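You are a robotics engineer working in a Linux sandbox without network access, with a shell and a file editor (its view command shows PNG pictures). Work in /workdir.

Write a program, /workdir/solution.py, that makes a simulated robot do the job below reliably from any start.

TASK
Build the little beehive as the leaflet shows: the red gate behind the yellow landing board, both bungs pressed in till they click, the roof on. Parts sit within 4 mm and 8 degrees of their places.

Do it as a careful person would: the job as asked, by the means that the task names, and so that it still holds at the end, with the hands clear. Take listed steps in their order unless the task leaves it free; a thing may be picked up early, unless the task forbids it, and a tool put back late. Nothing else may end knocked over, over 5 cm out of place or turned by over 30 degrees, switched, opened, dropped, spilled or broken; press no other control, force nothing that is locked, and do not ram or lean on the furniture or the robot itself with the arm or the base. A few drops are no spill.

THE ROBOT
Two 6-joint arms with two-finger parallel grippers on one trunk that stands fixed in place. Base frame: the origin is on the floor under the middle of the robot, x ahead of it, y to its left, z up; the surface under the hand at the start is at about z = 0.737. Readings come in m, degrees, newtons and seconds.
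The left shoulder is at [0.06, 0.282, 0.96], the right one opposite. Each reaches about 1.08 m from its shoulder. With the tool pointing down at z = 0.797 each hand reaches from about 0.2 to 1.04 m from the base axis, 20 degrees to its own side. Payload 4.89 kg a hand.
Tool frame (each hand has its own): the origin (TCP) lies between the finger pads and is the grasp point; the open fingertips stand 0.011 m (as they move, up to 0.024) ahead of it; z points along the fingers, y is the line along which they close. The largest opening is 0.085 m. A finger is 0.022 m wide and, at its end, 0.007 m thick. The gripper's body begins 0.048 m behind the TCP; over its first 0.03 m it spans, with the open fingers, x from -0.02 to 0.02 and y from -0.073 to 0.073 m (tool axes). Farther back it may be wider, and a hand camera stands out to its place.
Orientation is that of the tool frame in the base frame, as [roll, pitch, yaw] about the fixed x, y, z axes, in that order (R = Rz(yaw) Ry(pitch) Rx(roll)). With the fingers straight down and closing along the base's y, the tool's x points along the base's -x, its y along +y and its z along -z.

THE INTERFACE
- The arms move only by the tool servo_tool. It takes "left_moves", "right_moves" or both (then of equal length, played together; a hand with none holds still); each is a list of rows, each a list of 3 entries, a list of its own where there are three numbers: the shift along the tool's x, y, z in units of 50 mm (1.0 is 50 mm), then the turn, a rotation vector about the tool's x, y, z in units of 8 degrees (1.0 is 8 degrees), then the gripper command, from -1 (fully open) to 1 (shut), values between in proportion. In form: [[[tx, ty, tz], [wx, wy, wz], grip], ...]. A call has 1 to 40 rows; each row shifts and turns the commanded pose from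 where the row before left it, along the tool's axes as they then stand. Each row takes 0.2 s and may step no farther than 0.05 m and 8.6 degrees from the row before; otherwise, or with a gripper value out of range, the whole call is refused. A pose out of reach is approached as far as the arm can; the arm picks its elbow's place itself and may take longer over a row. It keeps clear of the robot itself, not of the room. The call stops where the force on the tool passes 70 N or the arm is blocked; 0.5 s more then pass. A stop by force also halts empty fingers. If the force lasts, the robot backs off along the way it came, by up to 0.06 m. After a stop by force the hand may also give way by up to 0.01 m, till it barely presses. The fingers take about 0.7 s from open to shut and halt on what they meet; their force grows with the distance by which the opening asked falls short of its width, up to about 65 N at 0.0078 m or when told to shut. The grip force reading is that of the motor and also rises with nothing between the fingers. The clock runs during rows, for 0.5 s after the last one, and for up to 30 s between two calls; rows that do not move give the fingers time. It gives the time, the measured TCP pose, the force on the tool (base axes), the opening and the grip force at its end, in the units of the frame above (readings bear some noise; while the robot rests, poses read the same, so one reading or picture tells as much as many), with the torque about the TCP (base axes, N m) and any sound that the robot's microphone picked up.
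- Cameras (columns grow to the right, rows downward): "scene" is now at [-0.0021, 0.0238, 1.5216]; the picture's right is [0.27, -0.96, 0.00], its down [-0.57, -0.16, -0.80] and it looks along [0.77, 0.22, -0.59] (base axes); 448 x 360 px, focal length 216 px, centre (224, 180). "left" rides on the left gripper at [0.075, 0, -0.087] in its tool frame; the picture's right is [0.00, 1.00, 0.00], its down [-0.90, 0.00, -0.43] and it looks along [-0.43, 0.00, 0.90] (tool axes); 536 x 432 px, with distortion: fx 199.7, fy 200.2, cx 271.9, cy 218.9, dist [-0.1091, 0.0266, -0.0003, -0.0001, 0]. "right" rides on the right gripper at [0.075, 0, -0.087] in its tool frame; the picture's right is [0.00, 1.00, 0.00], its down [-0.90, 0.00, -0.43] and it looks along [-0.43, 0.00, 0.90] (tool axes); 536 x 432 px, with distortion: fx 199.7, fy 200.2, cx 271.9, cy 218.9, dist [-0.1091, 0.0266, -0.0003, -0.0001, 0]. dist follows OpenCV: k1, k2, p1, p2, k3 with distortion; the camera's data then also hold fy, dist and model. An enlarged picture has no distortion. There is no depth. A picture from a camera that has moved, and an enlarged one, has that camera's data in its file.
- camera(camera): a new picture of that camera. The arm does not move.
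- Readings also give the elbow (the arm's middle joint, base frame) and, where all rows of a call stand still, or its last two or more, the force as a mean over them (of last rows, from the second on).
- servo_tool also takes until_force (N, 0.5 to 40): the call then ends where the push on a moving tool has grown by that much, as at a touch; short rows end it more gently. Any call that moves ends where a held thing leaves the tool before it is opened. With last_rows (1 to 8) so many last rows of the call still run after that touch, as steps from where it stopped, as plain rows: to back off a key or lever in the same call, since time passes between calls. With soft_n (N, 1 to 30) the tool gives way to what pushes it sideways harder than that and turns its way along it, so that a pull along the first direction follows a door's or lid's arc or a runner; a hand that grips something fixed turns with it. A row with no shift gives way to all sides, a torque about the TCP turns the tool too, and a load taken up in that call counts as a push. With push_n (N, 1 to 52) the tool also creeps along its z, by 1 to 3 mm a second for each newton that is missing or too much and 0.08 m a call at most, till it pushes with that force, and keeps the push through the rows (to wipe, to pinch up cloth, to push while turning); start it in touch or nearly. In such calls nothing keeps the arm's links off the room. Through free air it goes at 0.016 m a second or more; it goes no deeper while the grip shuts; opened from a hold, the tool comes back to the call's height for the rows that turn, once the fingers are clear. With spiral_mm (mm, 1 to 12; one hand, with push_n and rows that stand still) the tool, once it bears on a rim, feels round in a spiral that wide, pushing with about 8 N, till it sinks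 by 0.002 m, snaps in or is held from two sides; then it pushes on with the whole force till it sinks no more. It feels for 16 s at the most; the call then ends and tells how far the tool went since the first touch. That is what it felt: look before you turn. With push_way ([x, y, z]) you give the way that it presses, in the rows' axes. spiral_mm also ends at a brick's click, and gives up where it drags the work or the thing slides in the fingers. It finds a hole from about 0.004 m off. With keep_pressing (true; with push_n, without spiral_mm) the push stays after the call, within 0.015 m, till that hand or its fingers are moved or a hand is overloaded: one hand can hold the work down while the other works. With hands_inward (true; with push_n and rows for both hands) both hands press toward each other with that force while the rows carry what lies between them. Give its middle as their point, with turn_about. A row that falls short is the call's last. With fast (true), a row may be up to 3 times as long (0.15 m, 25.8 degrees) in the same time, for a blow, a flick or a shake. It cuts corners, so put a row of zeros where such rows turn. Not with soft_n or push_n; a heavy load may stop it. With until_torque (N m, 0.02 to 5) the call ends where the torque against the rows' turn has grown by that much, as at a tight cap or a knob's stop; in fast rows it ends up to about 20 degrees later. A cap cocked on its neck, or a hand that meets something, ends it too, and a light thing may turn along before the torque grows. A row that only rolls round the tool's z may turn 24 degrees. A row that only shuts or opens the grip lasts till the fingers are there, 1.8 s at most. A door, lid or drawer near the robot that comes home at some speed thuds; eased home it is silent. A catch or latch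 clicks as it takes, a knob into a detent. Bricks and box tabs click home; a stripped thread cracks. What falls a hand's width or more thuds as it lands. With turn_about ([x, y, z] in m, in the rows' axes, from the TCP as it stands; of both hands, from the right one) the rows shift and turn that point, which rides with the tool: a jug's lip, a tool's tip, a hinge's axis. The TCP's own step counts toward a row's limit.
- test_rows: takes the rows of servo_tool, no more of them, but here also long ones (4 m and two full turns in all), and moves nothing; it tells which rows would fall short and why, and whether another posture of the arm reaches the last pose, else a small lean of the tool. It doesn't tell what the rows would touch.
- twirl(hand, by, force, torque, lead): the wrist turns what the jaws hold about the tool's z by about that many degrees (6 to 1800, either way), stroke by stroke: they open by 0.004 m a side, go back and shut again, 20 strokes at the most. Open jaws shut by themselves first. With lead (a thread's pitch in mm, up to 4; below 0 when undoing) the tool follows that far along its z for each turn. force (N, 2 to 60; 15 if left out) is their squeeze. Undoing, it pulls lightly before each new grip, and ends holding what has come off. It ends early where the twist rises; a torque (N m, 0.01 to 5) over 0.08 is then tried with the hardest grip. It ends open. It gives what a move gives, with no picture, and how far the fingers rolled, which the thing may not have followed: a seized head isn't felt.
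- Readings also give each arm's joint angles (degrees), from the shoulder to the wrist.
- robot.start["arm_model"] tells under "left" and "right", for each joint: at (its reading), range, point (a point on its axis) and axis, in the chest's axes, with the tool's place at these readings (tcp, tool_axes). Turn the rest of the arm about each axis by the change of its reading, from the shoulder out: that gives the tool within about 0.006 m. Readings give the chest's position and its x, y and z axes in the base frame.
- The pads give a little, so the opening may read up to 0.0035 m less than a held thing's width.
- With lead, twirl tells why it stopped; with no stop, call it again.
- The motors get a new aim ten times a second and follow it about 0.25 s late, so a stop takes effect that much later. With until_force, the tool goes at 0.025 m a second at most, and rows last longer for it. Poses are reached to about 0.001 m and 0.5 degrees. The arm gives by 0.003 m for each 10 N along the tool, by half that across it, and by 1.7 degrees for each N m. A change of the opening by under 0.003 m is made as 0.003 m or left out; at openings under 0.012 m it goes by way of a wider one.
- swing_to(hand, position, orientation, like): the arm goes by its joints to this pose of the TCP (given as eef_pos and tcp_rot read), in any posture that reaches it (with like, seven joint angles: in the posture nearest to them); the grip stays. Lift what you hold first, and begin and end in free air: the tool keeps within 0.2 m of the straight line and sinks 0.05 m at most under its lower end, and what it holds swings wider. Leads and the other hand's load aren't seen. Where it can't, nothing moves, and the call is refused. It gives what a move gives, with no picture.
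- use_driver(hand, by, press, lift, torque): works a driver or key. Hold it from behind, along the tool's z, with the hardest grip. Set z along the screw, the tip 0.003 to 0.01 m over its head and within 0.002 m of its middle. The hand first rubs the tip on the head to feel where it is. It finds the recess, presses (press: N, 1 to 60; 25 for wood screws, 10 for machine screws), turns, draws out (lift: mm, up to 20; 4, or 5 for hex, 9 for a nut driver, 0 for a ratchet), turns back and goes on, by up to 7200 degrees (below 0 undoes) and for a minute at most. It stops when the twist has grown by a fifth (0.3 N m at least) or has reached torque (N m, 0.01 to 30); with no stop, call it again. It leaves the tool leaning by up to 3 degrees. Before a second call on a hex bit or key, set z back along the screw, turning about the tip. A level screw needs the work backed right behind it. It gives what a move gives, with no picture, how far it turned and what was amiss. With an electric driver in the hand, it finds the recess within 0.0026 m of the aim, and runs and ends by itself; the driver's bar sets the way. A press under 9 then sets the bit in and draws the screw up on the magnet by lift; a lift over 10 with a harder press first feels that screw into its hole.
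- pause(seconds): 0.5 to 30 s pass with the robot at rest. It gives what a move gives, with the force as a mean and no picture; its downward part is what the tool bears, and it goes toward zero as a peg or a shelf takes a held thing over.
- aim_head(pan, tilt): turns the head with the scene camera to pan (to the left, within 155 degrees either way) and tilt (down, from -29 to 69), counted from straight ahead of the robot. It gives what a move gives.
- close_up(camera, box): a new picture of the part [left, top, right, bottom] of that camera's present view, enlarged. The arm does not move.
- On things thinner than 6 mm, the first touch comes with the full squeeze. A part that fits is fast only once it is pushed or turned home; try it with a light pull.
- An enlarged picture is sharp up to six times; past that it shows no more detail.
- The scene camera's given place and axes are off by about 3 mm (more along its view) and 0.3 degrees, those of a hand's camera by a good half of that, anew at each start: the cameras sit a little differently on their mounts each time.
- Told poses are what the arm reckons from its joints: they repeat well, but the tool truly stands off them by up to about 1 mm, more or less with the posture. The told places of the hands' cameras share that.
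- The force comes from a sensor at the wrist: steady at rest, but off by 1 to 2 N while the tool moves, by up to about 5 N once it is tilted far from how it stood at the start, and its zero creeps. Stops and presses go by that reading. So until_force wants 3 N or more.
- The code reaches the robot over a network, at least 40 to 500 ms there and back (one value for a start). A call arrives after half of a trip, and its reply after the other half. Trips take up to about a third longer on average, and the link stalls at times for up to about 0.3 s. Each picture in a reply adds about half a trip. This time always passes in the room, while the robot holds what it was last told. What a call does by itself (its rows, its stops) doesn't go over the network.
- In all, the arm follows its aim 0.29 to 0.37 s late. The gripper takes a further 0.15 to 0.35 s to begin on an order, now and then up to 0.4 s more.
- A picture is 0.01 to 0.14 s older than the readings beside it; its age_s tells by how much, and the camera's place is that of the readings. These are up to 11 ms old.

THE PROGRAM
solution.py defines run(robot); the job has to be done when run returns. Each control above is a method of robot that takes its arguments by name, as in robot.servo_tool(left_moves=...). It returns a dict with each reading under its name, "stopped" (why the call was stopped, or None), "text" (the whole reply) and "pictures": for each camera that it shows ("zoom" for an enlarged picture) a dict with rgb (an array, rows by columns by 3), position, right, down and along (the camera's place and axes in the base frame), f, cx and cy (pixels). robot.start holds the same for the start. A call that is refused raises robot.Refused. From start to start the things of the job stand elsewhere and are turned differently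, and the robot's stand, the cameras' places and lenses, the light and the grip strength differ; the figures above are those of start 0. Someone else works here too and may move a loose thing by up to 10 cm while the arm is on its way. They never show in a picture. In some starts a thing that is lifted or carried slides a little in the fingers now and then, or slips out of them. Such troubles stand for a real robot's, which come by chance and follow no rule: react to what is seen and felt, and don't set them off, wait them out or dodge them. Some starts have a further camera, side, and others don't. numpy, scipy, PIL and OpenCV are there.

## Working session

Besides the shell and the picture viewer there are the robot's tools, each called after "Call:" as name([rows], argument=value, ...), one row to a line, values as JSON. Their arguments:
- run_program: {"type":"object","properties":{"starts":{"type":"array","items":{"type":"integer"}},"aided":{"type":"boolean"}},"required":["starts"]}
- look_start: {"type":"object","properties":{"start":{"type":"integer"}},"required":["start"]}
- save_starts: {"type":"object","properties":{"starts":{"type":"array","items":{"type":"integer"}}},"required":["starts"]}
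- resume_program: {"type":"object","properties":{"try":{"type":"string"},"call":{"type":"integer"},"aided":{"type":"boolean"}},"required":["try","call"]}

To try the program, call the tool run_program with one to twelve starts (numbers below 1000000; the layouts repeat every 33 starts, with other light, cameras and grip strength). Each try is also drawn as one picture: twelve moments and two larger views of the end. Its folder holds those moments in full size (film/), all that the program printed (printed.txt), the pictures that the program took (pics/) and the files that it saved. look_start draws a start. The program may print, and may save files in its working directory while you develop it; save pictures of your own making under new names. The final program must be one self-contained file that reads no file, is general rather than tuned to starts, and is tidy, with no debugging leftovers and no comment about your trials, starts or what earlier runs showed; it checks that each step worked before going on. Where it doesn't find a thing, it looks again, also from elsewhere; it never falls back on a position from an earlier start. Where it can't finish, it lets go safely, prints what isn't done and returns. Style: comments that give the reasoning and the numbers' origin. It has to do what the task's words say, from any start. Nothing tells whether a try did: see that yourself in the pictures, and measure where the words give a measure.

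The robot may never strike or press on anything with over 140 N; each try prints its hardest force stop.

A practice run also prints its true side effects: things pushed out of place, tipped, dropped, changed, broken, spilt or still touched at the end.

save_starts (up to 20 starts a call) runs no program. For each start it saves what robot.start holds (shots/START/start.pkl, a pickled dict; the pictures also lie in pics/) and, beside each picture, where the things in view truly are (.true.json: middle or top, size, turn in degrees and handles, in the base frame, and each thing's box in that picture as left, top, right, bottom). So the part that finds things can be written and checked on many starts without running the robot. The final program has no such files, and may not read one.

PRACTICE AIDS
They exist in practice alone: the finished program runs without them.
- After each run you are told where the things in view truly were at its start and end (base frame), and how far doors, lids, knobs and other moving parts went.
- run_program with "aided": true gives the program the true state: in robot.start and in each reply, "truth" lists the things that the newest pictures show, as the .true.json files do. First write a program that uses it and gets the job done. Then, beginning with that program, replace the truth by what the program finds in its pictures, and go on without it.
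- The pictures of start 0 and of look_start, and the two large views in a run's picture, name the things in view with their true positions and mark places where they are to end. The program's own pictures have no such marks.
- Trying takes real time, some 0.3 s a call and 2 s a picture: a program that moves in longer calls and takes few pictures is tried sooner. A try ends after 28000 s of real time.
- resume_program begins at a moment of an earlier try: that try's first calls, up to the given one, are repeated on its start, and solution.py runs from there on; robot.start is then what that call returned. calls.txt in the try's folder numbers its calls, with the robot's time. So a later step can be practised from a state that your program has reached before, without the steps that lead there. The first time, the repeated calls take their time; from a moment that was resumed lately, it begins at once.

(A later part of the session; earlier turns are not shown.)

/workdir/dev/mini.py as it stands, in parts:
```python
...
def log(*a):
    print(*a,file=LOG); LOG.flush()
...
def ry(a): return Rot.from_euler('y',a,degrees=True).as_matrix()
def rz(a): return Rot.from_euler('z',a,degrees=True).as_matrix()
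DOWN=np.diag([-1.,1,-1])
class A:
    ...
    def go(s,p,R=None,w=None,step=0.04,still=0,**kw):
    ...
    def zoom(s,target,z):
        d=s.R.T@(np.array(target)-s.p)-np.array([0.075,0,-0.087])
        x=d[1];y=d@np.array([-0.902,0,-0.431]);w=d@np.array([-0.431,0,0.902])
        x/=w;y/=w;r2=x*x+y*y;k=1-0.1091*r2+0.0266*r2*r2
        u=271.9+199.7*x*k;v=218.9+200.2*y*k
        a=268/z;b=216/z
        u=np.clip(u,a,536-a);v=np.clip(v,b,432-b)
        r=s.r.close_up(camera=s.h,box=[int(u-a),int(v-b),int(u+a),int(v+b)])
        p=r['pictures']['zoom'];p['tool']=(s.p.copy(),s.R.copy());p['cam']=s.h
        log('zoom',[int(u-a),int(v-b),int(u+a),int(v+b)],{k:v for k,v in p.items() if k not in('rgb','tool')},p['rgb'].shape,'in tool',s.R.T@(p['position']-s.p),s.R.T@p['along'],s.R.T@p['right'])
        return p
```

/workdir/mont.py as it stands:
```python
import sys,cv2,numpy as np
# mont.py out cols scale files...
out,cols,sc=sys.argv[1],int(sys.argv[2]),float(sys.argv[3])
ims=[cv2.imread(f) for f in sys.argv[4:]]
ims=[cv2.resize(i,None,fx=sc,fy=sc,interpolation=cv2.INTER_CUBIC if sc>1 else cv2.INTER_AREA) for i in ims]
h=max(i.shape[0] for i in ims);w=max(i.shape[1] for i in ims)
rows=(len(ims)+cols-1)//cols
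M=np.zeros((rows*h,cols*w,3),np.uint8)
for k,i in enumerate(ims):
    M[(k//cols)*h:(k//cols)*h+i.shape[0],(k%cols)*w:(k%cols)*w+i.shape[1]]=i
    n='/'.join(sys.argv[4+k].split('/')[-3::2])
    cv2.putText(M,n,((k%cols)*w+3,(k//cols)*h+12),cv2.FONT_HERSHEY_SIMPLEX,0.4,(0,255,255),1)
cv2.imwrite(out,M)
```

```bash
cd /workdir; D=runs/005_start12; grep -v ^zoom $D/log.txt | sed 's/err mm/e/; s/\([0-9]\.[0-9][0-9]\)[0-9]*/\1/g; s/  */ /g; s/deg \[[^]]*\]//' | cut -c1-260; python3 mont.py tmp/a.png 3 1.1 $D/pics/0[1-9]*.png
```

```text
left t 2.6 to [0.80 0.26 0.94 ] e [-0.02 -0.25 -0.8 ]  F [-1.0, -0.6, 0.1] T [0.08, -0.15, 0.0] w 0.05 0.1 None []
left t 6.8 to [0.80 0.26 0.86 ] e [ 0.27 0.14 -0.5 ]  F [-0.1, -0.6, 1.3] T [0.09, -0.02, 0.02] w 0.05 0.0 None []
left t 9.3 to [0.80 0.26 0.86 ] e [ 0.17 0.04 -0.5 ]  F [-0.5, -0.4, 1.6] T [0.32, 0.07, -0.07] w 0.02 55.4 None []
left t 11.9 to [0.80 0.26 0.87 ] e [ 0.37 0.04 -0.9 ]  F [0.0, -0.5, -4.5] T [0.58, 0.21, 0.0] w 0.02 54.7 None []
left t 14.4 to [0.80 0.26 0.86 ] e [0.07 0.04 0.3 ]  F [-1.0, -0.3, -1.8] T [0.39, -0.17, -0.05] w 0.02 55.0 None []
left t 18.2 to [0.73 0.26 0.86 ] e [0.47 0.54 0. ]  F [0.6, -0.1, -2.6] T [0.22, -0.09, 0.25] w 0.02 54.9 None []
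left t 20.2 to [0.75 0.27 0.86 ] e [0.68 0.69 0. ]  F [-0.5, -0.7, -2.6] T [0.31, -0.12, 0.11] w 0.02 54.9 None []
left t 22.1 to [0.77 0.27 0.86 ] e [ 0.91 0.49 -0.1 ]  F [0.1, -0.4, -2.5] T [0.22, -0.21, 0.24] w 0.02 54.5 None []
left t 24.0 to [0.79 0.28 0.86 ] e [1.24 0.55 0.4 ]  F [0.3, -0.5, -2.2] T [0.33, -0.2, 0.19] w 0.02 55.5 None []
left t 26.0 to [0.81 0.27 0.86 ] e [ 0.58 0.40 -0.1 ]  F [0.7, 0.3, -1.7] T [0.03, -0.06, 0.25] w 0.02 55.0 None []
left t 28.5 to [0.81 0.27 0.86 ] e [0.48 0.40 0. ]  F [-0.5, -0.4, 0.4] T [0.06, -0.07, 0.0] w 0.05 0.0 None []
left t 30.3 to [0.81 0.27 1.01 ] e [ 0.98 0.30 -0.4 ]  F [-0.4, 0.4, -0.4] T [-0.06, -0.06, -0.01] w 0.05 0.1 None []
left t 33.2 to [0.45 0.3 1.1 ] e [ 0.2 1.2 -0.4]  F [-0.4, -0.7, 1.0] T [0.12, -0.05, 0.0] w 0.05 0.0 None []
right t 36.1 to [ 0.68 -0.25 0.96 ] e [-0.2 0.2 -0.4]  F [0.1, -0.4, 1.1] T [0.06, 0.01, 0.02] w 0.03 0.0 None []
right t 37.9 to [ 0.68 -0.25 0.89 ] e [ 0.3 -0.2 -0.1]  F [-0.7, -0.2, 0.8] T [0.02, -0.09, 0.02] w 0.03 0.0 None []
right t 40.6 to [ 0.68 -0.25 0.85] e [ 0.1 0.1 -0.5]  F [-0.2, 0.3, 0.5] T [-0.04, -0.03, 0.01] w 0.03 0.2 None []
right t 42.9 to [ 0.68 -0.25 0.85] e [ 0.2 0.1 -0.5]  F [0.3, -0.1, 0.4] T [-0.03, -0.09, 0.05] w 0.01 54.4 None []
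right t 45.7 to [ 0.68 -0.25 0.90] e [ 0. -0.1 -0.9]  F [-0.1, -0.1, -0.3] T [0.01, -0.01, -0.01] w 0.01 55.2 None []
right t 48.0 to [ 0.68 -0.25 1.05] e [-0.1 -0.4 -0.8]  F [-0.5, -0.5, 0.1] T [0.06, -0.08, -0.01] w 0.01 54.8 None []
right t 51.4 to [ 0.55 -0.08 1.1 ] e [ 0.5 -0.5 -0.7]  F [2.5, -0.4, -0.2] T [0.0, 0.2, 0.24] w 0.01 55.1 None []
left t 55.7 to [0.55 0.15 1.1 ] e [ 1.4 0.6 -0.5]  F [-2.2, 0.2, 1.5] T [0.17, -0.16, 0.21] w 0.05 0.1 None []
left t 59.0 to [0.55 0.1 1.1 ] e [0.8 1.1 0.1]  F [-1.5, 0.3, 1.3] T [0.13, -0.09, 0.14] w 0.05 0.0 None []
left t 61.9 to [0.55 0.05 1.1 ] e [ 1.1 0.6 -0.2]  F [-1.5, 0.2, 2.0] T [0.22, -0.08, 0.14] w 0.05 0.0 None []
left t 64.1 to [0.55 0.02 1.1 ] e [ 0.9 0.6 -0.4]  F [-1.9, 0.2, 0.9] T [0.12, -0.13, 0.17] w 0.05 0.0 None []
left t 65.8 to [0.55 0. 1.1 ] e [0.8 0.7 0.3]  F [-1.6, 0.4, 1.4] T [0.14, -0.11, 0.15] w 0.05 0.0 None []
left t 67.6 to [ 0.55 -0.02 1.1 ] e [0.6 0.9 0.5]  F [-1.6, -0.3, 1.3] T [0.2, -0.1, 0.14] w 0.05 0.0 None []
left t 69.3 to [ 0.55 -0.04 1.1 ] e [0.8 0.7 0.3]  F [-1.9, -0.1, 1.3] T [0.19, -0.13, 0.18] w 0.05 0.1 None []
left t 71.6 to [0.55 0.15 1.1 ] e [ 0.5 1.1 -0.2]  F [-1.7, 0.2, 1.2] T [0.15, -0.12, 0.17] w 0.05 0.0 None []
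right t 74.4 to [ 0.55 -0.08 1.1 ] e [ 0.5 0.2 -0.2]  F [-0.1, -0.4, -0.5] T [0.05, -0.02, -0.01] w 0.01 54.7 None []
left t 76.7 to [0.55 0.15 1.1 ] e [0.9 0.5 0.1]  F [0.0, -0.4, -0.2] T [0.06, 0.01, -0.01] w 0.05 0.0 None []
left t 79.7 to [0.55 0.1 1.1 ] e [0.8 1. 0.2]  F [-0.4, 0.5, 0.1] T [-0.06, -0.06, 0.0] w 0.05 0.1 None []
left t 81.8 to [0.55 0.07 1.1 ] e [ 1.1 1. -0.2]  F [-0.6, -0.1, 0.0] T [0.01, -0.08, 0.0] w 0.05 0.0 None []
left t 83.5 to [0.55 0.05 1.1 ] e [ 1.1 0.9 -0.2]  F [-0.6, -0.1, -0.5] T [0.01, -0.08, 0.0] w 0.05 0.0 None []
left t 85.3 to [0.55 0.03 1.1 ] e [ 0.9 1.3 -0.3]  F [0.2, 0.1, -0.4] T [0.0, 0.03, 0.0] w 0.05 0.1 None []
left t 87.0 to [0.55 0.02 1.1 ] e [1.9 2.8 0.5]  F [-0.4, 0.7, -0.4] T [-0.08, -0.05, 0.01] w 0.05 0.0 stopped in row 1 (left hand): the force on the tool changed by as much as was asked (hand on the other arm); the commanded pose now lies on the row's line, a
left t 89.7 to [0.55 0.3 1.1 ] e [ 0.9 3.7 -0.1]  F [-0.6, -0.5, -0.2] T [0.07, -0.11, 0.0] w 0.05 0.1 None []
left t 92.2 to [0.55 0.35 1.15] e [ 0.5 3.5 -0.9]  F [-1.6, -0.6, 1.9] T [0.33, -0.04, 0.17] w 0.05 0.1 None []
right t 95.9 to [ 0.55 -0.15 1.1 ] e [ 0.8 -1.5 -0.9]  F [-0.3, 0.0, -0.4] T [-0.02, -0.05, 0.0] w 0.01 55.2 None []
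left t 98.5 to [0.55 0.14 1.21] e [ 0.3 3.04 -0.32]  F [-2.0, 1.0, 2.3] T [0.36, 0.01, 0.24] w 0.08 0.1 None []
left t 101.0 to [0.55 0.35 1.15] e [ 0.7 3.1 -1. ]  F [-1.1, 0.1, 2.0] T [0.32, -0.03, 0.13] w 0.08 0.1 None []
right t 104.8 to [ 0.55 -0.15 1.1 ] e [ 1. -1.2 -1. ]  F [0.3, 0.0, -0.5] T [-0.01, 0.03, 0.0] w 0.01 54.6 None []
left t 107.3 to [0.55 0.14 1.21] e [0.9 2.94 0.17]  F [-2.6, 0.4, 2.4] T [0.4, -0.01, 0.31] w 0.08 0.0 None []
```

View /workdir/tmp/a.png

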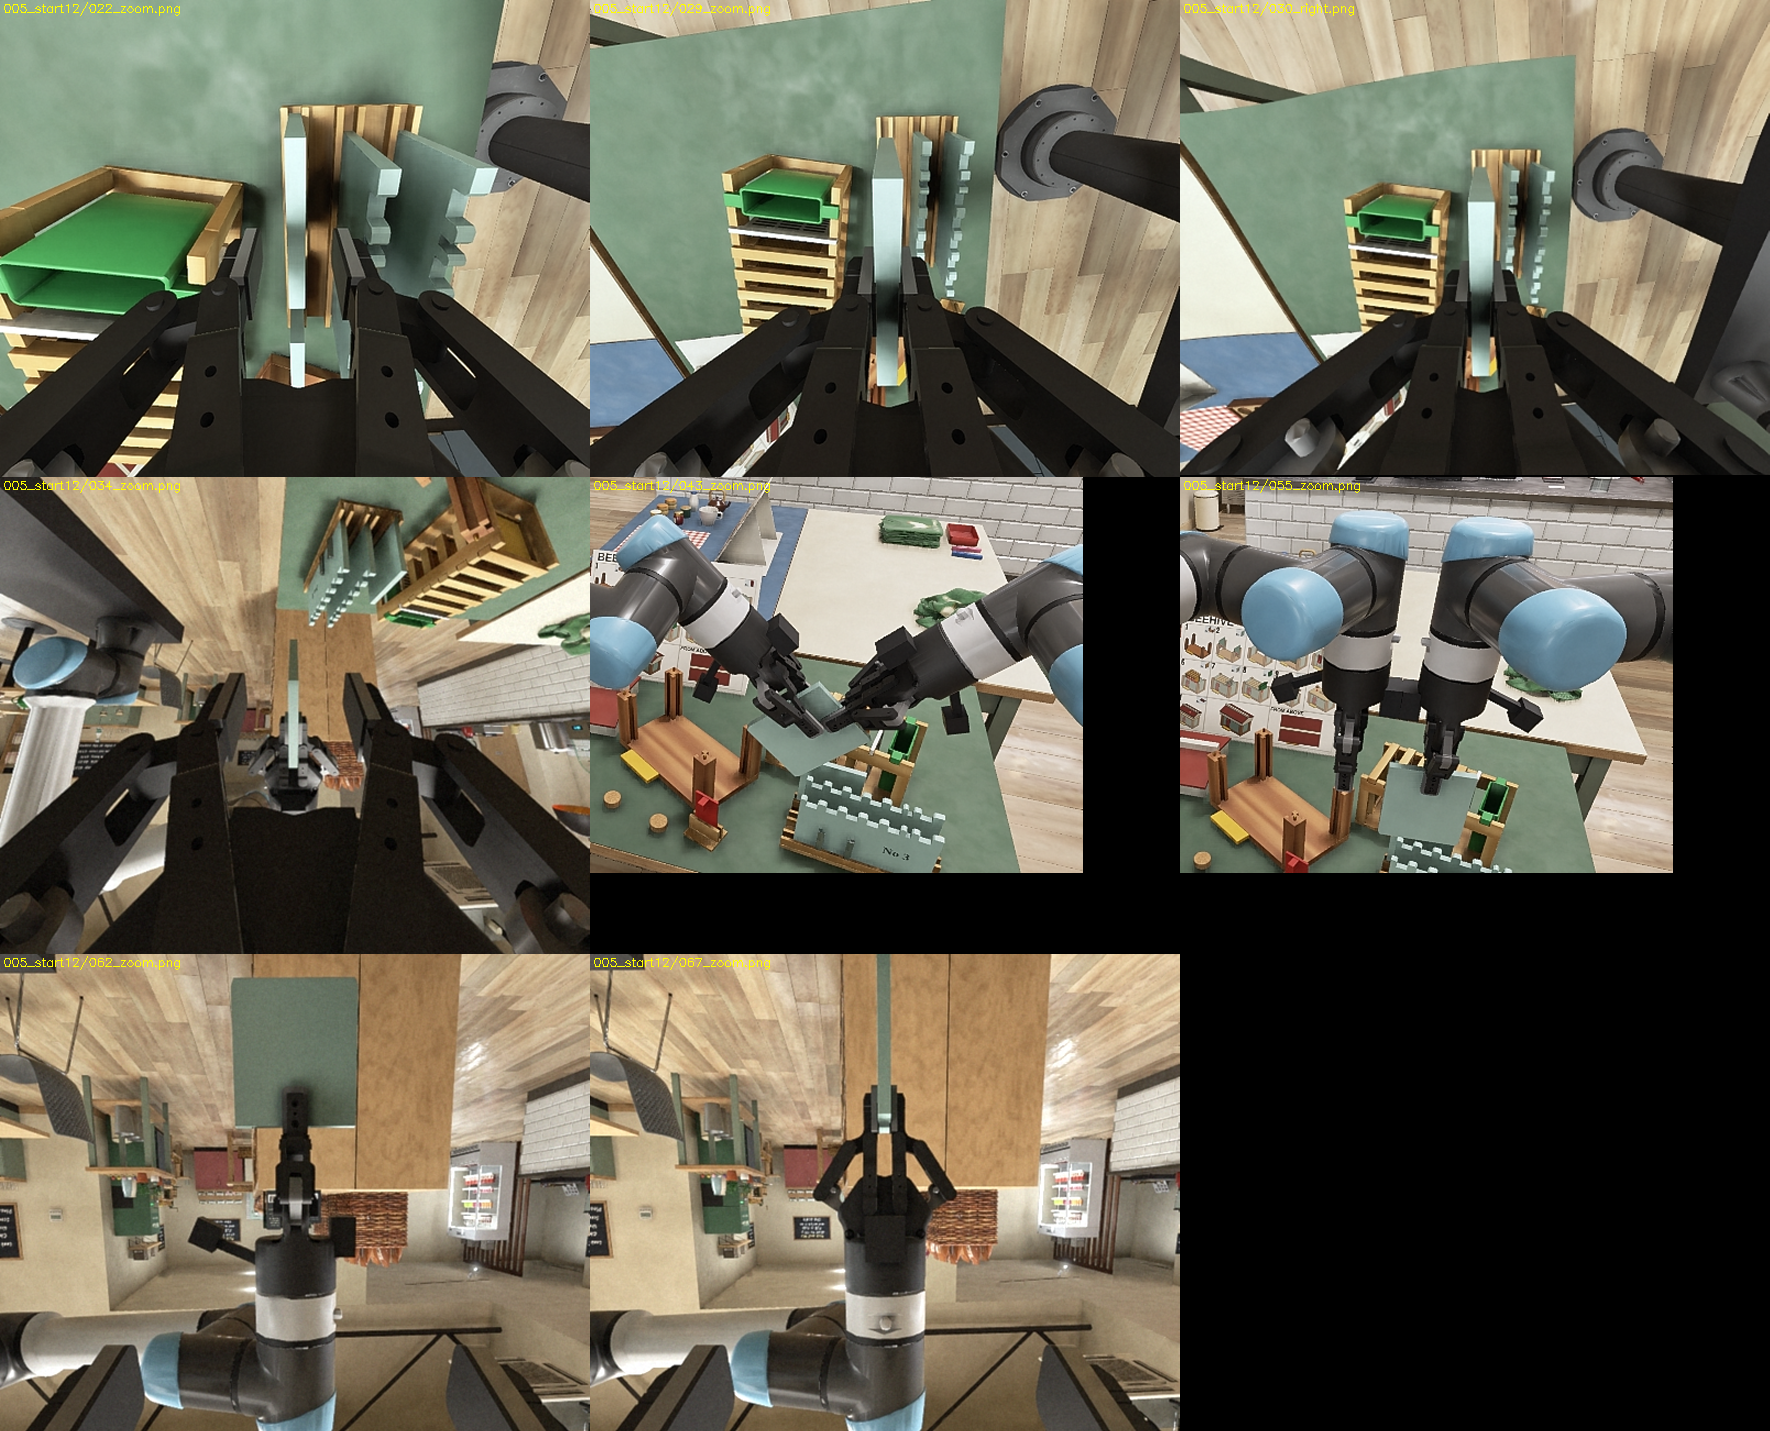

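```bash
cd /workdir; grep "row's line" runs/005_start12/log.txt | cut -c150-700; mkdir -p src; cat > src/10_geometry.py <<'EOF'
import itertools

import cv2
import numpy as np
from scipy import ndimage
from scipy.spatial.transform import Rotation

MM = 0.001
UP = np.array([0.0, 0.0, 1.0])


# ----------------------------------------------------------------------------
# Poses (4 x 4 matrices, metres; angles in degrees unless said otherwise)
# ----------------------------------------------------------------------------

def turn(axis, degrees):
    """A turn about the x, y or z axis."""
    i = "xyz".index(axis)
    j, k = (i + 1) % 3, (i + 2) % 3
    c, s = np.cos(np.radians(degrees)), np.sin(np.radians(degrees))
    T = np.eye(4)
    T[j, j], T[j, k], T[k, j], T[k, k] = c, -s, s, c
    return T


def shift(x=0.0, y=0.0, z=0.0):
    T = np.eye(4)
    T[:3, 3] = x, y, z
    return T


def pose_of(R, p):
    T = np.eye(4)
    T[:3, :3], T[:3, 3] = R, p
    return T


def inverse(T):
    return np.linalg.inv(T)


def apply(T, points):
    return np.asarray(points) @ T[:3, :3].T + T[:3, 3]


def unit(v):
    return v / np.maximum(np.linalg.norm(v, axis=-1, keepdims=True), 1e-12)


def dots(a, b):
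    return np.einsum("...i,...i->...", a, b)


def nudge(step, pivot):
    """The motion for a step [shift, rotation vector in radians] about a pivot."""
    R = Rotation.from_rotvec(step[3:]).as_matrix()
    return pose_of(R, pivot + step[:3] - R @ pivot)


def step_between(A, B, pivot):
    """The step about a pivot that takes pose A to pose B."""
    M = B @ inverse(A)
    return np.r_[apply(M, pivot) - pivot, Rotation.from_matrix(M[:3, :3]).as_rotvec()]


def apart(A, B, point=(0, 0, 0)):
    """How far two poses differ: (metres at a point of theirs, degrees)."""
    step = step_between(A, B, apply(A, point))
    return np.linalg.norm(step[:3]), np.degrees(np.linalg.norm(step[3:]))


def line(A, B, metres, degrees=7.0):
    """Poses on the straight way from A (left out) to B, in steps no longer than given."""
    step = step_between(A, B, A[:3, 3])
    far, angle = apart(A, B)
    n = int(max(1, np.ceil(far / metres), np.ceil(angle / degrees)))
    return np.array([nudge(step * (i + 1) / n, A[:3, 3]) @ A for i in range(n)])


def heading(T):
    return np.degrees(np.arctan2(T[1, 0], T[0, 0]))


def spread(across, up, tilt, yaw):
    """Standard deviations of a step, from millimetres and degrees."""
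    return np.r_[across * MM, across * MM, up * MM, np.radians([tilt, tilt, yaw])]


# ----------------------------------------------------------------------------
# Shapes: unions of convex solids, with sampled edges for the cameras and
# boxes for the clearance checks. They are written down in millimetres.
# ----------------------------------------------------------------------------

class Solid:
    """The convex solid between two rings of corners."""

    def __init__(self, ring_a, ring_b, colour, bevel=0.0):
        n = len(ring_a)
        self.corners = np.vstack([ring_a, ring_b]) * MM
        self.colour, self.bevel = colour, bevel * MM
        faces = [[i, (i + 1) % n, n + (i + 1) % n, n + i] for i in range(n)]
        faces += [list(range(n)), list(range(n, 2 * n))]
        planes = []
        for face in faces:
            ring = self.corners[face]
            middle = ring.mean(0)
            normal = unit(np.cross(ring - middle, np.roll(ring, -1, 0) - middle).sum(0))
            normal *= np.sign(normal @ (middle - self.corners.mean(0)))
            planes.append(np.r_[normal, -normal @ middle])
        self.planes = np.array(planes)
        self.edges = []  # (corner, corner, face, face)
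        for i in range(n):
            j = (i + 1) % n
            self.edges += [(i, j, i, n), (n + i, n + j, i, n + 1), (j, n + j, i, j)]

    def holds(self, points):
        return (points @ self.planes[:, :3].T + self.planes[:, 3]).max(-1) < 0


def prism(outline, axis, low, high, colour, bevel=0.0):
    """A convex outline (in the two other axes, in xyz order) drawn out along an axis."""
    outline = np.array(outline, float)
    rings = [np.insert(outline, "xyz".index(axis), level, axis=1) for level in (low, high)]
    return Solid(*rings, colour, bevel)


def box(x, y, z, colour, bevel=0.0):
    outline = [(x[0], y[0]), (x[1], y[0]), (x[1], y[1]), (x[0], y[1])]
    return prism(outline, "z", z[0], z[1], colour, bevel)


def circle(x, y, z, radius, sides):
    a = np.arange(sides) * 2 * np.pi / sides
    return np.c_[x + radius * np.cos(a), y + radius * np.sin(a), np.full(sides, float(z))]


def both(half):
    return -half, half


def block(x, y, z):
    """A clearance box as (pose, half sizes)."""
    ends = np.array([x, y, z], float) * MM
    return shift(*ends.mean(1)), np.abs(ends[:, 1] - ends[:, 0]) / 2


SHARP, SMOOTH, JOINT, RIM = range(4)  # kinds of edge
COLOURS = ("wood", "cedar", "cork", "yellow", "red", "maroon", "green", "pale", "white", "steel", "dark")


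class Shape:
    def __init__(self, solids, blocks, holes=()):
        """holes are (x, y, z, radius, +1 or -1): round rims in a face that looks up or down."""
        self.solids = solids
        self.block_poses = np.array([b[0] for b in blocks])
        self.block_halves = np.array([b[1] for b in blocks])
        self.corners = np.vstack([s.corners for s in solids])
        self.low, self.high = self.corners.min(0), self.corners.max(0)
        self.middle = (self.low + self.high) / 2
        self.radius = np.linalg.norm(self.corners - self.middle, axis=1).max()
        self.planes = np.vstack([s.planes for s in solids])
        self.first_planes = np.cumsum([0] + [len(s.planes) for s in solids[:-1]])
        table = np.vstack([self._edge_samples(s) for s in solids] + [self._rim_samples(*h) for h in holes])
        self.points, self.tangents, self.normals_a, self.normals_b = np.split(table[:, :12], 4, axis=1)
        self.kinds, self.colours = table[:, 12].astype(int), table[:, 13].astype(int)
        self.bevels, self.lengths = table[:, 14], table[:, 15]

    def _edge_samples(self, solid):
        rows = []
        for i, j, f, g in solid.edges:
            a, b = solid.corners[i], solid.corners[j]
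            na, nb = solid.planes[f, :3], solid.planes[g, :3]
            length = np.linalg.norm(b - a)
            # The errors along one edge go together, so a long edge gets only
            # as many samples as the root of its length.
            count = max(1, int(1.2 * np.sqrt(length / MM) - 0.5))
            kind = SMOOTH if na @ nb > 0.8 else SHARP
            for k in range(count):
                rows.append([*(a + (b - a) * (k + 0.75) / (count + 0.5)), *((b - a) / length), *na, *nb,
                             kind, COLOURS.index(solid.colour), solid.bevel, length / count])
        rows = np.array(rows)
        p, na, nb = rows[:, :3], rows[:, 6:9], rows[:, 9:12]
        cos = dots(na, nb)[:, None]
        on_a, on_b = unit(nb - cos * na), unit(na - cos * nb)  # along each face, past the edge
        keep = np.ones(len(rows), bool)
        for other in self.solids:
            if other is not solid:
                # Where another solid carries a face on, the edge shows only as a change of colour.
                joined = (other.holds(p + 0.2 * MM * on_a - 0.02 * MM * na)
                          | other.holds(p + 0.2 * MM * on_b - 0.02 * MM * nb))
                rows[joined, 12] = JOINT
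                if other.colour == solid.colour:
                    keep &= ~joined
        return rows[keep]

    def _rim_samples(self, x, y, z, radius, facing):
        count = 8 + int(radius)
        ring = circle(x, y, z, radius, count) * MM
        inward = unit(np.array([x, y, z]) * MM - ring)
        rest = [RIM, COLOURS.index(self.solids[0].colour), 0.0, 2 * np.pi * radius * MM / count]
        return np.c_[ring, np.cross(inward, UP), np.tile(facing * UP, (count, 1)), inward, np.tile(rest, (count, 1))]

    def hides(self, eye, points, grow=0.0):
        """Which of the points (own frame) lie behind this shape, seen from the eye."""
        hidden = np.zeros(len(points), bool)
        near = np.linalg.norm(np.cross(unit(points - eye), self.middle - eye), axis=1) < self.radius + 2 * grow
        if near.any():
            at_eye = self.planes[:, :3] @ eye + self.planes[:, 3] - grow
            rate = (points[near] - eye) @ self.planes[:, :3].T
            crossing = -at_eye / np.where(np.abs(rate) < 1e-12, 1e-12, rate)
            enter = np.maximum.reduceat(np.where(rate < 0, crossing, 0.0), self.first_planes, axis=1)
            leave = np.minimum.reduceat(np.where(rate < 0, 1.0, crossing), self.first_planes, axis=1)
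            hidden[near] = (np.maximum(enter, 0) < np.minimum(leave, 1)).any(1)
        return hidden
EOF
cat > src/30_vision.py <<'EOF'


# ----------------------------------------------------------------------------
# Seeing: the shapes' edges are laid over the pictures and fitted to them
# ----------------------------------------------------------------------------

class Thing:
    """A rigid thing in the room, as far as it is known."""

    def __init__(self, name, shape, pose=None):
        self.name, self.shape, self.pose = name, shape, pose
        self.carrier = None  # the rack, hive or arm that it moves with

    @property
    def middle(self):
        return apply(self.pose, self.shape.middle)


def ramp(x, zero, one):
    return np.clip((x - zero) / (one - zero), 0, 1)


def likeness(rgb, colour):
    """0 to 1: how well pixels suit a material.

    Log ratios of the channels do not change with brightness, and the ramps
    leave room for about 0.1 of colour cast.
    """
    level = np.log(rgb.astype(np.float32) + 6)
    r, b = level[..., 0] - level[..., 1], level[..., 2] - level[..., 1]
    if colour in ("wood", "cork"):
        return ramp(r, 0.0, 0.1) * ramp(r, 0.85, 0.65) * ramp(r - b, 0.15, 0.3)
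    if colour == "cedar":
        return ramp(r, 0.1, 0.22) * ramp(r + b, 0.65, 0.45)
    if colour == "yellow":
        return ramp(r, -0.1, 0.0) * ramp(r + b, -0.35, -0.55)
    if colour in ("red", "maroon"):
        return ramp(r, 0.35, 0.55) * ramp(r + 1.5 * b, 0.15, 0.35)
    if colour == "green":
        return ramp(r, -0.15, -0.35) * ramp(b, -0.15, -0.35)
    if colour == "pale":
        return ramp(r, 0.1, 0.0) * ramp(r, -0.65, -0.45) * ramp(b, -0.4, -0.22)
    if colour in ("white", "steel"):
        return ramp(np.hypot(r, b), 0.5, 0.3)
    return ramp(level[..., 1], 5.2, 4.8)


class View:
    """One picture without distortion, with its camera's pose (x right, y down, z along)."""

    def __init__(self, picture, pose, doubt, robot_parts=()):
        """Views that share the object `doubt` (the spread of their pose) are corrected together."""
        self.rgb = np.ascontiguousarray(picture["rgb"]).astype(np.float32)
        self.height, self.width = self.rgb.shape[:2]
        self.f = picture["f"]
        self.centre = np.array([picture["cx"], picture["cy"]]) - 0.5  # OpenCV counts from a pixel's middle
        self.pose, self.doubt, self.robot_parts = pose, doubt, list(robot_parts)
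        # The root evens out the contrast of edges in light and in shade.
        self.tones = cv2.GaussianBlur(np.sqrt(self.rgb + 4), (0, 0), 0.7)
        self.maps = {}

    @property
    def eye(self):
        return self.pose[:3, 3]

    def project(self, points):
        """Pixels and depths of points."""
        local = (points - self.eye) @ self.pose[:3, :3]
        depth = np.maximum(local[..., 2], 1e-4)
        return local[..., :2] / depth[..., None] * self.f + self.centre, depth

    def on_level(self, pixels, z):
        """Where the pixels' rays meet a height."""
        flat = (np.asarray(pixels, float) - self.centre) / self.f
        rays = np.concatenate([flat, np.ones_like(flat[..., :1])], -1) @ self.pose[:3, :3].T
        return self.eye + rays * ((z - self.eye[2]) / np.minimum(rays[..., 2:], -1e-3))

    def inside(self, pixels, border):
        return ((pixels > border) & (pixels < np.array([self.width, self.height]) - 1 - border)).all(-1)


def sample(image, pixels):
    pixels = pixels.astype(np.float32)
    return cv2.remap(image, pixels[..., 0], pixels[..., 1], cv2.INTER_LINEAR, borderMode=cv2.BORDER_REPLICATE)


class Outline:
    """The samples of a thing's edges that one view should show."""

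    STEP = 0.5  # pixels between the probes across an edge

    def __init__(self, thing, view, others=()):
        shape, R = thing.shape, thing.pose[:3, :3]
        eye = apply(inverse(thing.pose), view.eye)
        to_eye = unit(eye - shape.points)
        face_a, face_b = dots(shape.normals_a, to_eye), dots(shape.normals_b, to_eye)
        border = (face_a > 0) != (face_b > 0)
        crease = np.minimum(face_a, face_b) > 0.12  # a face seen flatter than this merges with the border
        wanted = np.choose(shape.kinds, [border | crease, border, np.maximum(face_a, face_b) > 0.12, face_a > 0.3])
        index = np.flatnonzero(wanted)
        index = index[view.inside(view.project(apply(thing.pose, shape.points[index]))[0], 4)]
        outward = unit(shape.normals_a + shape.normals_b)
        lifted = shape.points + 0.3 * MM * (to_eye + outward * (shape.kinds != JOINT)[:, None])
        index = index[~shape.hides(eye, lifted[index])]
        for other in [*others, *view.robot_parts]:
            if other is not thing and other.pose is not None and len(index):
                back = inverse(other.pose)
                index = index[~other.shape.hides(apply(back, view.eye), apply(back @ thing.pose, lifted[index]))]
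        kinds, outward, tangents = shape.kinds[index], outward[index], shape.tangents[index]
        sideways = unit(np.cross(tangents, to_eye[index]))
        away = np.where((kinds == RIM)[:, None], shape.normals_b[index], outward)
        sideways *= np.where(dots(sideways, away) < 0, -1, 1)[:, None]
        # A rounded edge shows where the line of sight grazes the rounding.
        bevels = np.where(kinds == SHARP, shape.bevels[index], 0.0)[:, None]
        grazed = np.where(border[index, None], sideways, outward)
        points = shape.points[index] + bevels * (grazed - np.sqrt(2) * outward)

        self.thing, self.view, self.index = thing, view, index
        self.border = (border[index] & (kinds != JOINT)) | (kinds == RIM)
        self.colours, self.lengths = shape.colours[index], shape.lengths[index]
        self.weights = np.where(self.border, 1.0, np.where(bevels[:, 0] > 0, 0.1, 0.5))
        self.points = apply(thing.pose, points)
        self.pixels, depth = view.project(self.points)
        # The picture of an edge is the plane through the eye and the edge.
        plane = sideways @ R.T
        across = (plane @ view.pose[:3, :3])[:, :2]
        self.normals = unit(across)
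        self.scale = view.f / depth / np.maximum(np.linalg.norm(across, axis=1), 1e-6)  # pixels a metre
        self.plane = plane

    def __len__(self):
        return len(self.index)

    def rates(self, pivot):
        """Metres that each sample moves across its edge for a step about the pivot."""
        return np.c_[self.plane, np.cross(self.points - pivot, self.plane)]

    def probe(self, reach):
        """Edge strength (0 to 1) and raw slope at offsets across each edge, out to `reach` pixels."""
        count = int(reach / self.STEP) + 6
        offsets = np.arange(-count, count + 1) * self.STEP
        grid = self.pixels[:, None] + offsets[None, :, None] * self.normals[:, None]
        along = 1.5 * (self.normals[:, ::-1] * [1, -1])[:, None]
        left, middle, right = (sample(self.view.tones, grid + k * along) for k in (-1, 0, 1))
        slope = np.linalg.norm(np.gradient((left + middle + right) / 3, self.STEP, axis=1), axis=2)
        aslant = np.linalg.norm(right - left, axis=2) / 3  # large where an edge runs another way
        clean = np.maximum(slope - 1.5 * aslant, 0)
        strength = clean ** 2 / (clean ** 2 + 0.3 ** 2)  # grain gives slopes of about 0.1
        within = sample(self.view.rgb, grid - 2.0 * self.normals[:, None])
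        for colour in np.unique(self.colours[self.border]):
            rows = self.border & (self.colours == colour)
            strength[rows] *= 0.15 + 0.85 * likeness(within[rows], COLOURS[colour])
        return offsets, strength * self.view.inside(grid, 1), slope

    def match(self, tolerance):
        """For each sample: metres to the likeliest edge near it, and the trust in that (0 to 1)."""
        width = np.maximum(tolerance * self.scale, 0.7)[:, None]
        offsets, strength, slope = self.probe(min(3 * width.max(), 40))
        before, here, after = slope[:, :-2], slope[:, 1:-1], slope[:, 2:]
        peak = (here > before) & (here >= after)
        # Sharpening leaves a faint echo on both sides of a strong edge.
        peak &= here > 0.4 * ndimage.maximum_filter1d(slope, 13, axis=1)[:, 1:-1]
        place = offsets[1:-1] + self.STEP * 0.5 * (before - after) / np.minimum(before - 2 * here + after, -1e-6)
        trust = np.where(peak, strength[:, 1:-1] * np.exp(-0.5 * np.minimum((place / width) ** 2, 50)), 0)
        rows, best = np.arange(len(self)), trust.argmax(1)
        trust = trust[rows, best]
        return np.where(trust > 0, place[rows, best], 0) / self.scale, trust


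def outlines(things, views, others):
    found = (Outline(thing, view, [*things, *(o for o in others if o not in things)])
             for thing in things for view in views)
    return [outline for outline in found if len(outline)]


def agreement(things, views, others, tolerance=0.7 * MM):
    """(share of the things' visible borders that the pictures bear out, length of these borders)."""
    seen = total = 0.0
    for outline in outlines(things, views, others):
        lengths = outline.lengths * outline.border
        seen += lengths @ ramp(outline.match(tolerance)[1], 0.1, 0.4)
        total += lengths.sum()
    return seen / max(total, 1e-9), total


def move_things(things, motion):
    for thing in things:
        thing.pose = motion @ thing.pose


def align(things, views, others, doubt, rng):
    """Shift things as one body to where their edges suit the pictures best.

    This is a random search that narrows down, so that it is not caught by the
    nearest of several parallel edges as a plain fit would be.
    """
    found = outlines(things, views, others)
    if not found:
        return
    pivot = things[0].middle
    rates = np.vstack([o.rates(pivot) for o in found]) * doubt
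    weights = np.concatenate([o.weights for o in found])
    reach = 2.5 * np.percentile(np.linalg.norm(rates, axis=1), 90) + MM
    cells = np.linspace(-reach, reach, 161)
    cell = cells[1] - cells[0]
    table = []
    for o in found:
        offsets, strength, _ = o.probe(min(reach * o.scale.max(), 120))
        strength = ndimage.maximum_filter1d(strength, 1 + int(cell * np.median(o.scale) / o.STEP), axis=1)
        columns = np.rint((cells * o.scale[:, None] - offsets[0]) / o.STEP).astype(int)
        table.append(np.take_along_axis(strength, np.clip(columns, 0, len(offsets) - 1), axis=1))
    table = np.vstack(table)
    rows = rng.permutation(len(table))[:500]
    table, rates, weights = table[rows], rates[rows] / cell, weights[rows] / weights[rows].sum()
    steps = np.vstack([np.zeros(6), rng.normal(size=(1500, 6))])
    for width in (0.3, 0.2, 0.13, 0.08, 0.05, 0.03):
        blur = max(width * 32, 0.4 * MM / cell)  # 32 cells are one standard deviation
        kernel = -0.5 * (np.arange(-int(3 * blur), int(3 * blur) + 1) / blur) ** 2
        soft = np.exp(ndimage.grey_dilation(np.log(table + 1e-3), structure=kernel[None]))
        soft[:, [0, -1]] = 0
        columns = np.clip(np.rint(steps @ rates.T + 80).astype(int), 0, 160)
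        scores = soft[np.arange(len(soft)), columns] @ weights - 0.003 * (steps ** 2).sum(1)
        best = steps[np.argsort(-scores)[:40]]
        steps = np.vstack([best, np.repeat(best, 20, 0) + width * rng.normal(size=(800, 6))])
    move_things(things, nudge(best[0] * doubt, pivot))


def refine(bodies, views, others, tolerances=(1.5, 1.0, 0.6, 0.4, 0.3), expected=None):
    """Least-squares fit of bodies, each (things, spread), and of the views' own poses.

    The spreads hold each body near its `expected` pose (by default the present
    one). Tolerances are in millimetres. Returns the covariance of the bodies' steps.
    """
    rigs = list({id(v.doubt): [w for w in views if w.doubt is v.doubt] for v in views}.values())
    groups = [things for things, _ in bodies] + rigs
    doubts = np.concatenate([doubt for _, doubt in bodies] + [rig[0].doubt for rig in rigs])
    priors = list(expected or [things[0].pose for things, _ in bodies]) + [rig[0].pose for rig in rigs]
    everything = list(dict.fromkeys([*others, *(t for things, _ in bodies for t in things)]))
    for tolerance in tolerances:
        pivots = [things[0].middle for things, _ in bodies] + [rig[0].eye.copy() for rig in rigs]
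        normal = np.diag(doubts ** -2.0)
        pull = np.concatenate([step_between(g[0].pose, prior, pivot)
                               for g, prior, pivot in zip(groups, priors, pivots)]) / doubts ** 2
        for (i, (things, _)), (j, rig) in itertools.product(enumerate(bodies), enumerate(rigs, len(bodies))):
            slots = np.r_[6 * i:6 * i + 6, 6 * j:6 * j + 6]
            for o in outlines(things, rig, everything):
                miss, trust = o.match(tolerance * MM)
                # An edge is found to about 0.4 pixels, and the shapes are right to about 0.2 mm.
                weights = trust * o.weights / ((0.4 / o.scale) ** 2 + (0.2 * MM) ** 2)
                rates = np.c_[o.rates(pivots[i]), -o.rates(pivots[j])]
                normal[np.ix_(slots, slots)] += rates.T @ (rates * weights[:, None])
                pull[slots] += rates.T @ (weights * miss)
        steps = np.linalg.solve(normal, pull).reshape(-1, 6)
        for group, step, pivot in zip(groups, steps, pivots):
            move_things(group, nudge(step, pivot))
    return np.linalg.inv(normal)[:6 * len(bodies), :6 * len(bodies)]
EOF
cat > dev/tools.py <<'EOF'
import numpy as np, cv2
np.set_printoptions(precision=2,suppress=True,linewidth=170)
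def draw(S,view,things,others=(),sc=2,tol=0.0007):
    im=cv2.resize(view.rgb[:,:,::-1].astype(np.uint8),None,fx=sc,fy=sc,interpolation=cv2.INTER_CUBIC)
    for o in S['outlines']([t for t in things if t.pose is not None],[view],others):
        m,tr=o.match(tol)
        for p,n,b,t in zip(o.pixels,o.normals,o.border,tr):
            c=(p+0.5)*sc-0.5;d=np.array([n[1],-n[0]])*2
            col=((0,255,0) if b else (255,255,0)) if t>0.25 else ((255,0,255) if b else (255,0,0))
            cv2.line(im,tuple(((c-d)*16).astype(int).tolist()),tuple(((c+d)*16).astype(int).tolist()),col,1,cv2.LINE_AA,4)
    return im
def mont(ims,cols,out):
    h=max(i.shape[0] for i in ims);w=max(i.shape[1] for i in ims)
    M=np.zeros((-(-len(ims)//cols)*h,cols*w,3),np.uint8)
    for k,i in enumerate(ims): M[(k//cols)*h:(k//cols)*h+i.shape[0],(k%cols)*w:(k%cols)*w+i.shape[1]]=i
    cv2.imwrite(out,M)
def ortho(view,T,xr,yr,ppm=6,grid=10):
    # T: plane frame (x,y in plane); ranges in mm
    xs=np.arange(xr[0],xr[1],1/ppm);ys=np.arange(yr[1],yr[0],-1/ppm)
    X,Y=np.meshgrid(xs,ys);P=np.stack([X,Y,0*X],-1)*0.001@T[:3,:3].T+T[:3,3]
    px=view.project(P)[0].astype(np.float32)
    im=cv2.remap(view.rgb[:,:,::-1].astype(np.uint8),px[...,0],px[...,1],cv2.INTER_CUBIC)
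    ov=im.copy()
    for x in range(int(np.ceil(xr[0]/grid))*grid,int(xr[1]),grid):
        u=int(round((x-xr[0])*ppm));cv2.line(ov,(u,0),(u,im.shape[0]),(255,255,255),1);cv2.putText(im,str(x),(u+1,10),0,0.35,(0,255,255));cv2.putText(ov,str(x),(u+1,10),0,0.35,(0,255,255))
    for y in range(int(np.ceil(yr[0]/grid))*grid,int(yr[1]),grid):
        v=int(round((yr[1]-y)*ppm));cv2.line(ov,(0,v),(im.shape[1],v),(255,255,255),1);cv2.putText(im,str(y),(0,v-1),0,0.35,(0,255,255));cv2.putText(ov,str(y),(0,v-1),0,0.35,(0,255,255))
    return cv2.addWeighted(im,0.7,ov,0.3,0)
def campose(p):
    T=np.eye(4);R=np.c_[p['right'],p['down'],p['along']];u,_,vt=np.linalg.svd(R);T[:3,:3]=u@vt;T[:3,3]=p['position'];return T
EOF
cat dev/mini.py > solution.py; cat >> solution.py <<'EOF'
def run(robot):
    T={}
    for t in robot.start['truth']: T.setdefault(t['name'],[]).append(t)
    L=A(robot,'left');Rr=A(robot,'right')
    P=[]
    def add(a,c,z,name):
        q=a.zoom(c,z);q['name']=name;q['held']=(Rr.p.copy(),Rr.R.copy());q['w']=a.last[a.h+'_grip_width'];q['wr']=Rr.last['right_grip_width'];P.append(q)
    p,R=L.view([0.55,-0.1,1.1],-90,0,0.25);L.go([0.55,0.3,1.2]);L.go(p+[0,0.15,0],R)
    for w in(0.085,0.06,0.035,0.02,0.0):
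        Rr.go([0.55,-0.1,1.07],rz(90)@DOWN,w=w,still=4);L.go(p,R,still=2);add(L,[0.55,-0.1,1.1],3,'grip');add(Rr,Rr.p,2.2,'own')
    L.go(p+[0,0.15,0],R)
    for name,k,yo,w in(('numbered long wall',0,180,0.03),('wax frame',4,90,0.028),('queen excluder',0,90,0.02),('syrup feeder',0,90,0.046),('end wall',1,180,0.03),('entrance gate',0,180,0.06)):
        e=T[name][k];c=np.array(e['centre']);c[2]=e['foot_top_z'][1]+0.004
        if name[0]=='n':c+=rz(e['yaw'])@[0,0.004,0]
        tl=ry(-20) if yo==90 else np.eye(3)
        G=rz(e['yaw']+yo)@tl@DOWN
        if name=='entrance gate': L.go(p+[0,0.3,0],R)
        Rr.go([Rr.p[0],Rr.p[1],1.0]);Rr.go(c+[0,0,0.13],G,w=w);Rr.go(c+[0,0,0.03],still=2)
        Rr.go(c,step=0.01,until_force=8);Rr.go(Rr.p,w=0,still=3)
        Rr.go(c+[0,0,0.14],step=0.01)
        for az in(0,90,35):
            Rr.go([0.55,-0.1,1.15],rz(az)@tl@DOWN,still=2);L.go(p+[0,0.07*(name[0]=='n' and az>0),0],R,still=2)
            add(L,[0.55,-0.1,1.09],2.8 if name[0]=='n' else 3.6 if az==0 else 3,name)
            if az==90: add(L,[0.55,-0.05,1.04],6,name)
        L.go(p+[0,0.3 if name=='entrance gate' else 0.15,0],R)
        Rr.go(c+[0,0,0.14],G,still=2);Rr.go(c,step=0.01,until_force=8);Rr.go(Rr.p,w=w,still=3);Rr.go(c+[0,0,0.14])
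    pickle.dump((P,robot.start['truth']),open('survey.pkl','wb'))
EOF
```

```text
eft hand): the force on the tool changed by as much as was asked (hand on the other arm); the commanded pose now lies on the row's line, as far along as the tool got ["stopped in row 1 (left hand): the force on the tool changed by as much as was asked (hand on the other arm); the commanded pose now lies on the row's line, as far along as the tool got"]
```

Call:
run_program(starts=[16], aided=true)

```text
start 16: the program ran to its end; ended at 295 s after 150 calls; force stops 0; side effects: none; picture: runs/006_start16/film.png
truly, at the start (base frame, m): hive floor middle [0.71, 0.097, 0.804], turned -89.0 degrees; end wall middle [0.634, -0.132, 0.798], turned -97.0 degrees; end wall middle [0.618, -0.268, 0.798], turned -97.0 degrees; plain long wall middle [0.581, -0.195, 0.798], turned -97.0 degrees; numbered long wall middle [0.532, -0.189, 0.798], turned -97.0 degrees; entrance gate middle [0.559, 0.061, 0.786], turned -86.0 degrees; wax frame middle [0.888, 0.044, 0.81], turned -85.0 degrees; wax frame middle [0.891, 0.01, 0.81], turned -85.0 degrees; wax frame middle [0.894, -0.023, 0.81], turned -85.0 degrees; wax frame middle [0.897, -0.057, 0.81], turned -85.0 degrees; wax frame middle [0.9, -0.091, 0.81], turned -85.0 degrees; queen excluder middle [0.902, -0.123, 0.804], turned -85.0 degrees; syrup feeder middle [0.906, -0.163, 0.81], turned -85.0 degrees; crown board middle [0.6, 0.442, 0.745], turned -89.0 degrees; hive roof middle [0.789, 0.466, 0.774], turned -87.0 degrees; cork bung middle [0.624, 0.274, 0.743], turned -68.0 degrees
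truly, at the end (base frame, m): hive floor middle [0.71, 0.097, 0.804], turned -89.0 degrees; end wall middle [0.634, -0.133, 0.798], turned -97.0 degrees; end wall middle [0.618, -0.268, 0.798], turned -97.0 degrees; plain long wall middle [0.581, -0.195, 0.798], turned -97.0 degrees; numbered long wall middle [0.532, -0.189, 0.798], turned -97.0 degrees; entrance gate middle [0.559, 0.06, 0.786], turned -86.0 degrees; wax frame middle [0.888, 0.045, 0.81], turned -85.0 degrees; wax frame middle [0.891, 0.011, 0.81], turned -85.0 degrees; wax frame middle [0.894, -0.023, 0.81], turned -85.0 degrees; wax frame middle [0.897, -0.057, 0.81], turned -85.0 degrees; wax frame middle [0.899, -0.091, 0.81], turned -85.0 degrees; queen excluder middle [0.903, -0.122, 0.804], turned -85.0 degrees; syrup feeder middle [0.906, -0.163, 0.81], turned -85.0 degrees; crown board middle [0.6, 0.442, 0.745], turned -89.0 degrees; hive roof middle [0.789, 0.466, 0.774], turned -87.0 degrees; cork bung middle [0.624, 0.274, 0.743], turned -68.0 degrees
```

```bash
cd /workdir; grep -v ^zoom runs/006_start16/log.txt | grep -v "None \[\]" | cut -c1-300; cat > tmp/o1.py <<'EOF'
import sys,pickle;sys.path.insert(0,'dev')
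from tools import *
exec(open('src/10_geometry.py').read());exec(open('src/30_vision.py').read())
P,T=pickle.load(open('runs/006_start16/survey.pkl','rb'))
V=[View(p,campose(p),None) for p in P]
print([(i,p['name'][:4],p['wr']) for i,p in enumerate(P)])
def pl(i,az,off=0):
    return shift(*P[i]['held'][0])@turn('z',az)@turn('x',90)@shift(0,0,off)
ims=[]
for i in(10,):ims.append(ortho(V[i],pl(i,0),(-110,110),(-125,0),4))
ims.append(np.hstack([ortho(V[i],pl(i,0),(-73,0),(-30,95),4) for i in (0,4,6)]))
a=np.hstack(ims)
ims=[ortho(V[i],pl(i,0,o),(-73,73),(-125,0),4) for i,o in((14,-0.008),(18,-0.003),(22,-0.017))]
b=np.hstack(ims)
c=np.hstack([ortho(V[26],pl(26,0,-0.005),(-60,60),(-125,0),4),ortho(V[30],pl(30,0,0),(-30,30),(-125,0),4)]+[ortho(V[i],pl(i,0,o),(-25,25),(-125,0),4) for i,o in((15,-0.05),(19,-0.05),(23,-0.05),(27,-0.052),(31,-0.02))])
mont([a,b,c],1,'tmp/a.png')
mont([V[i].rgb[::-1,::-1,::-1].astype(np.uint8)[:,100:-100] for i in(1,3,7,17,21,25,12,28,32,33)],5,'tmp/b.png')
EOF
python3 tmp/o1.py
```

```text
[(0, 'grip', 0.0851), (1, 'own', 0.0851), (2, 'grip', 0.0603), (3, 'own', 0.0603), (4, 'grip', 0.0352), (5, 'own', 0.0352), (6, 'grip', 0.0204), (7, 'own', 0.0204), (8, 'grip', 0.0), (9, 'own', 0.0), (10, 'numb', 0.01), (11, 'numb', 0.01), (12, 'numb', 0.01), (13, 'numb', 0.01), (14, 'wax ', 0.0159), (15, 'wax ', 0.0159), (16, 'wax ', 0.0159), (17, 'wax ', 0.0159), (18, 'quee', 0.0059), (19, 'quee', 0.0059), (20, 'quee', 0.0059), (21, 'quee', 0.0059), (22, 'syru', 0.034), (23, 'syru', 0.034), (24, 'syru', 0.034), (25, 'syru', 0.034), (26, 'end ', 0.01), (27, 'end ', 0.01), (28, 'end ', 0.01), (29, 'end ', 0.01), (30, 'entr', 0.0218), (31, 'entr', 0.0218), (32, 'entr', 0.0218), (33, 'entr', 0.0218)]
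```

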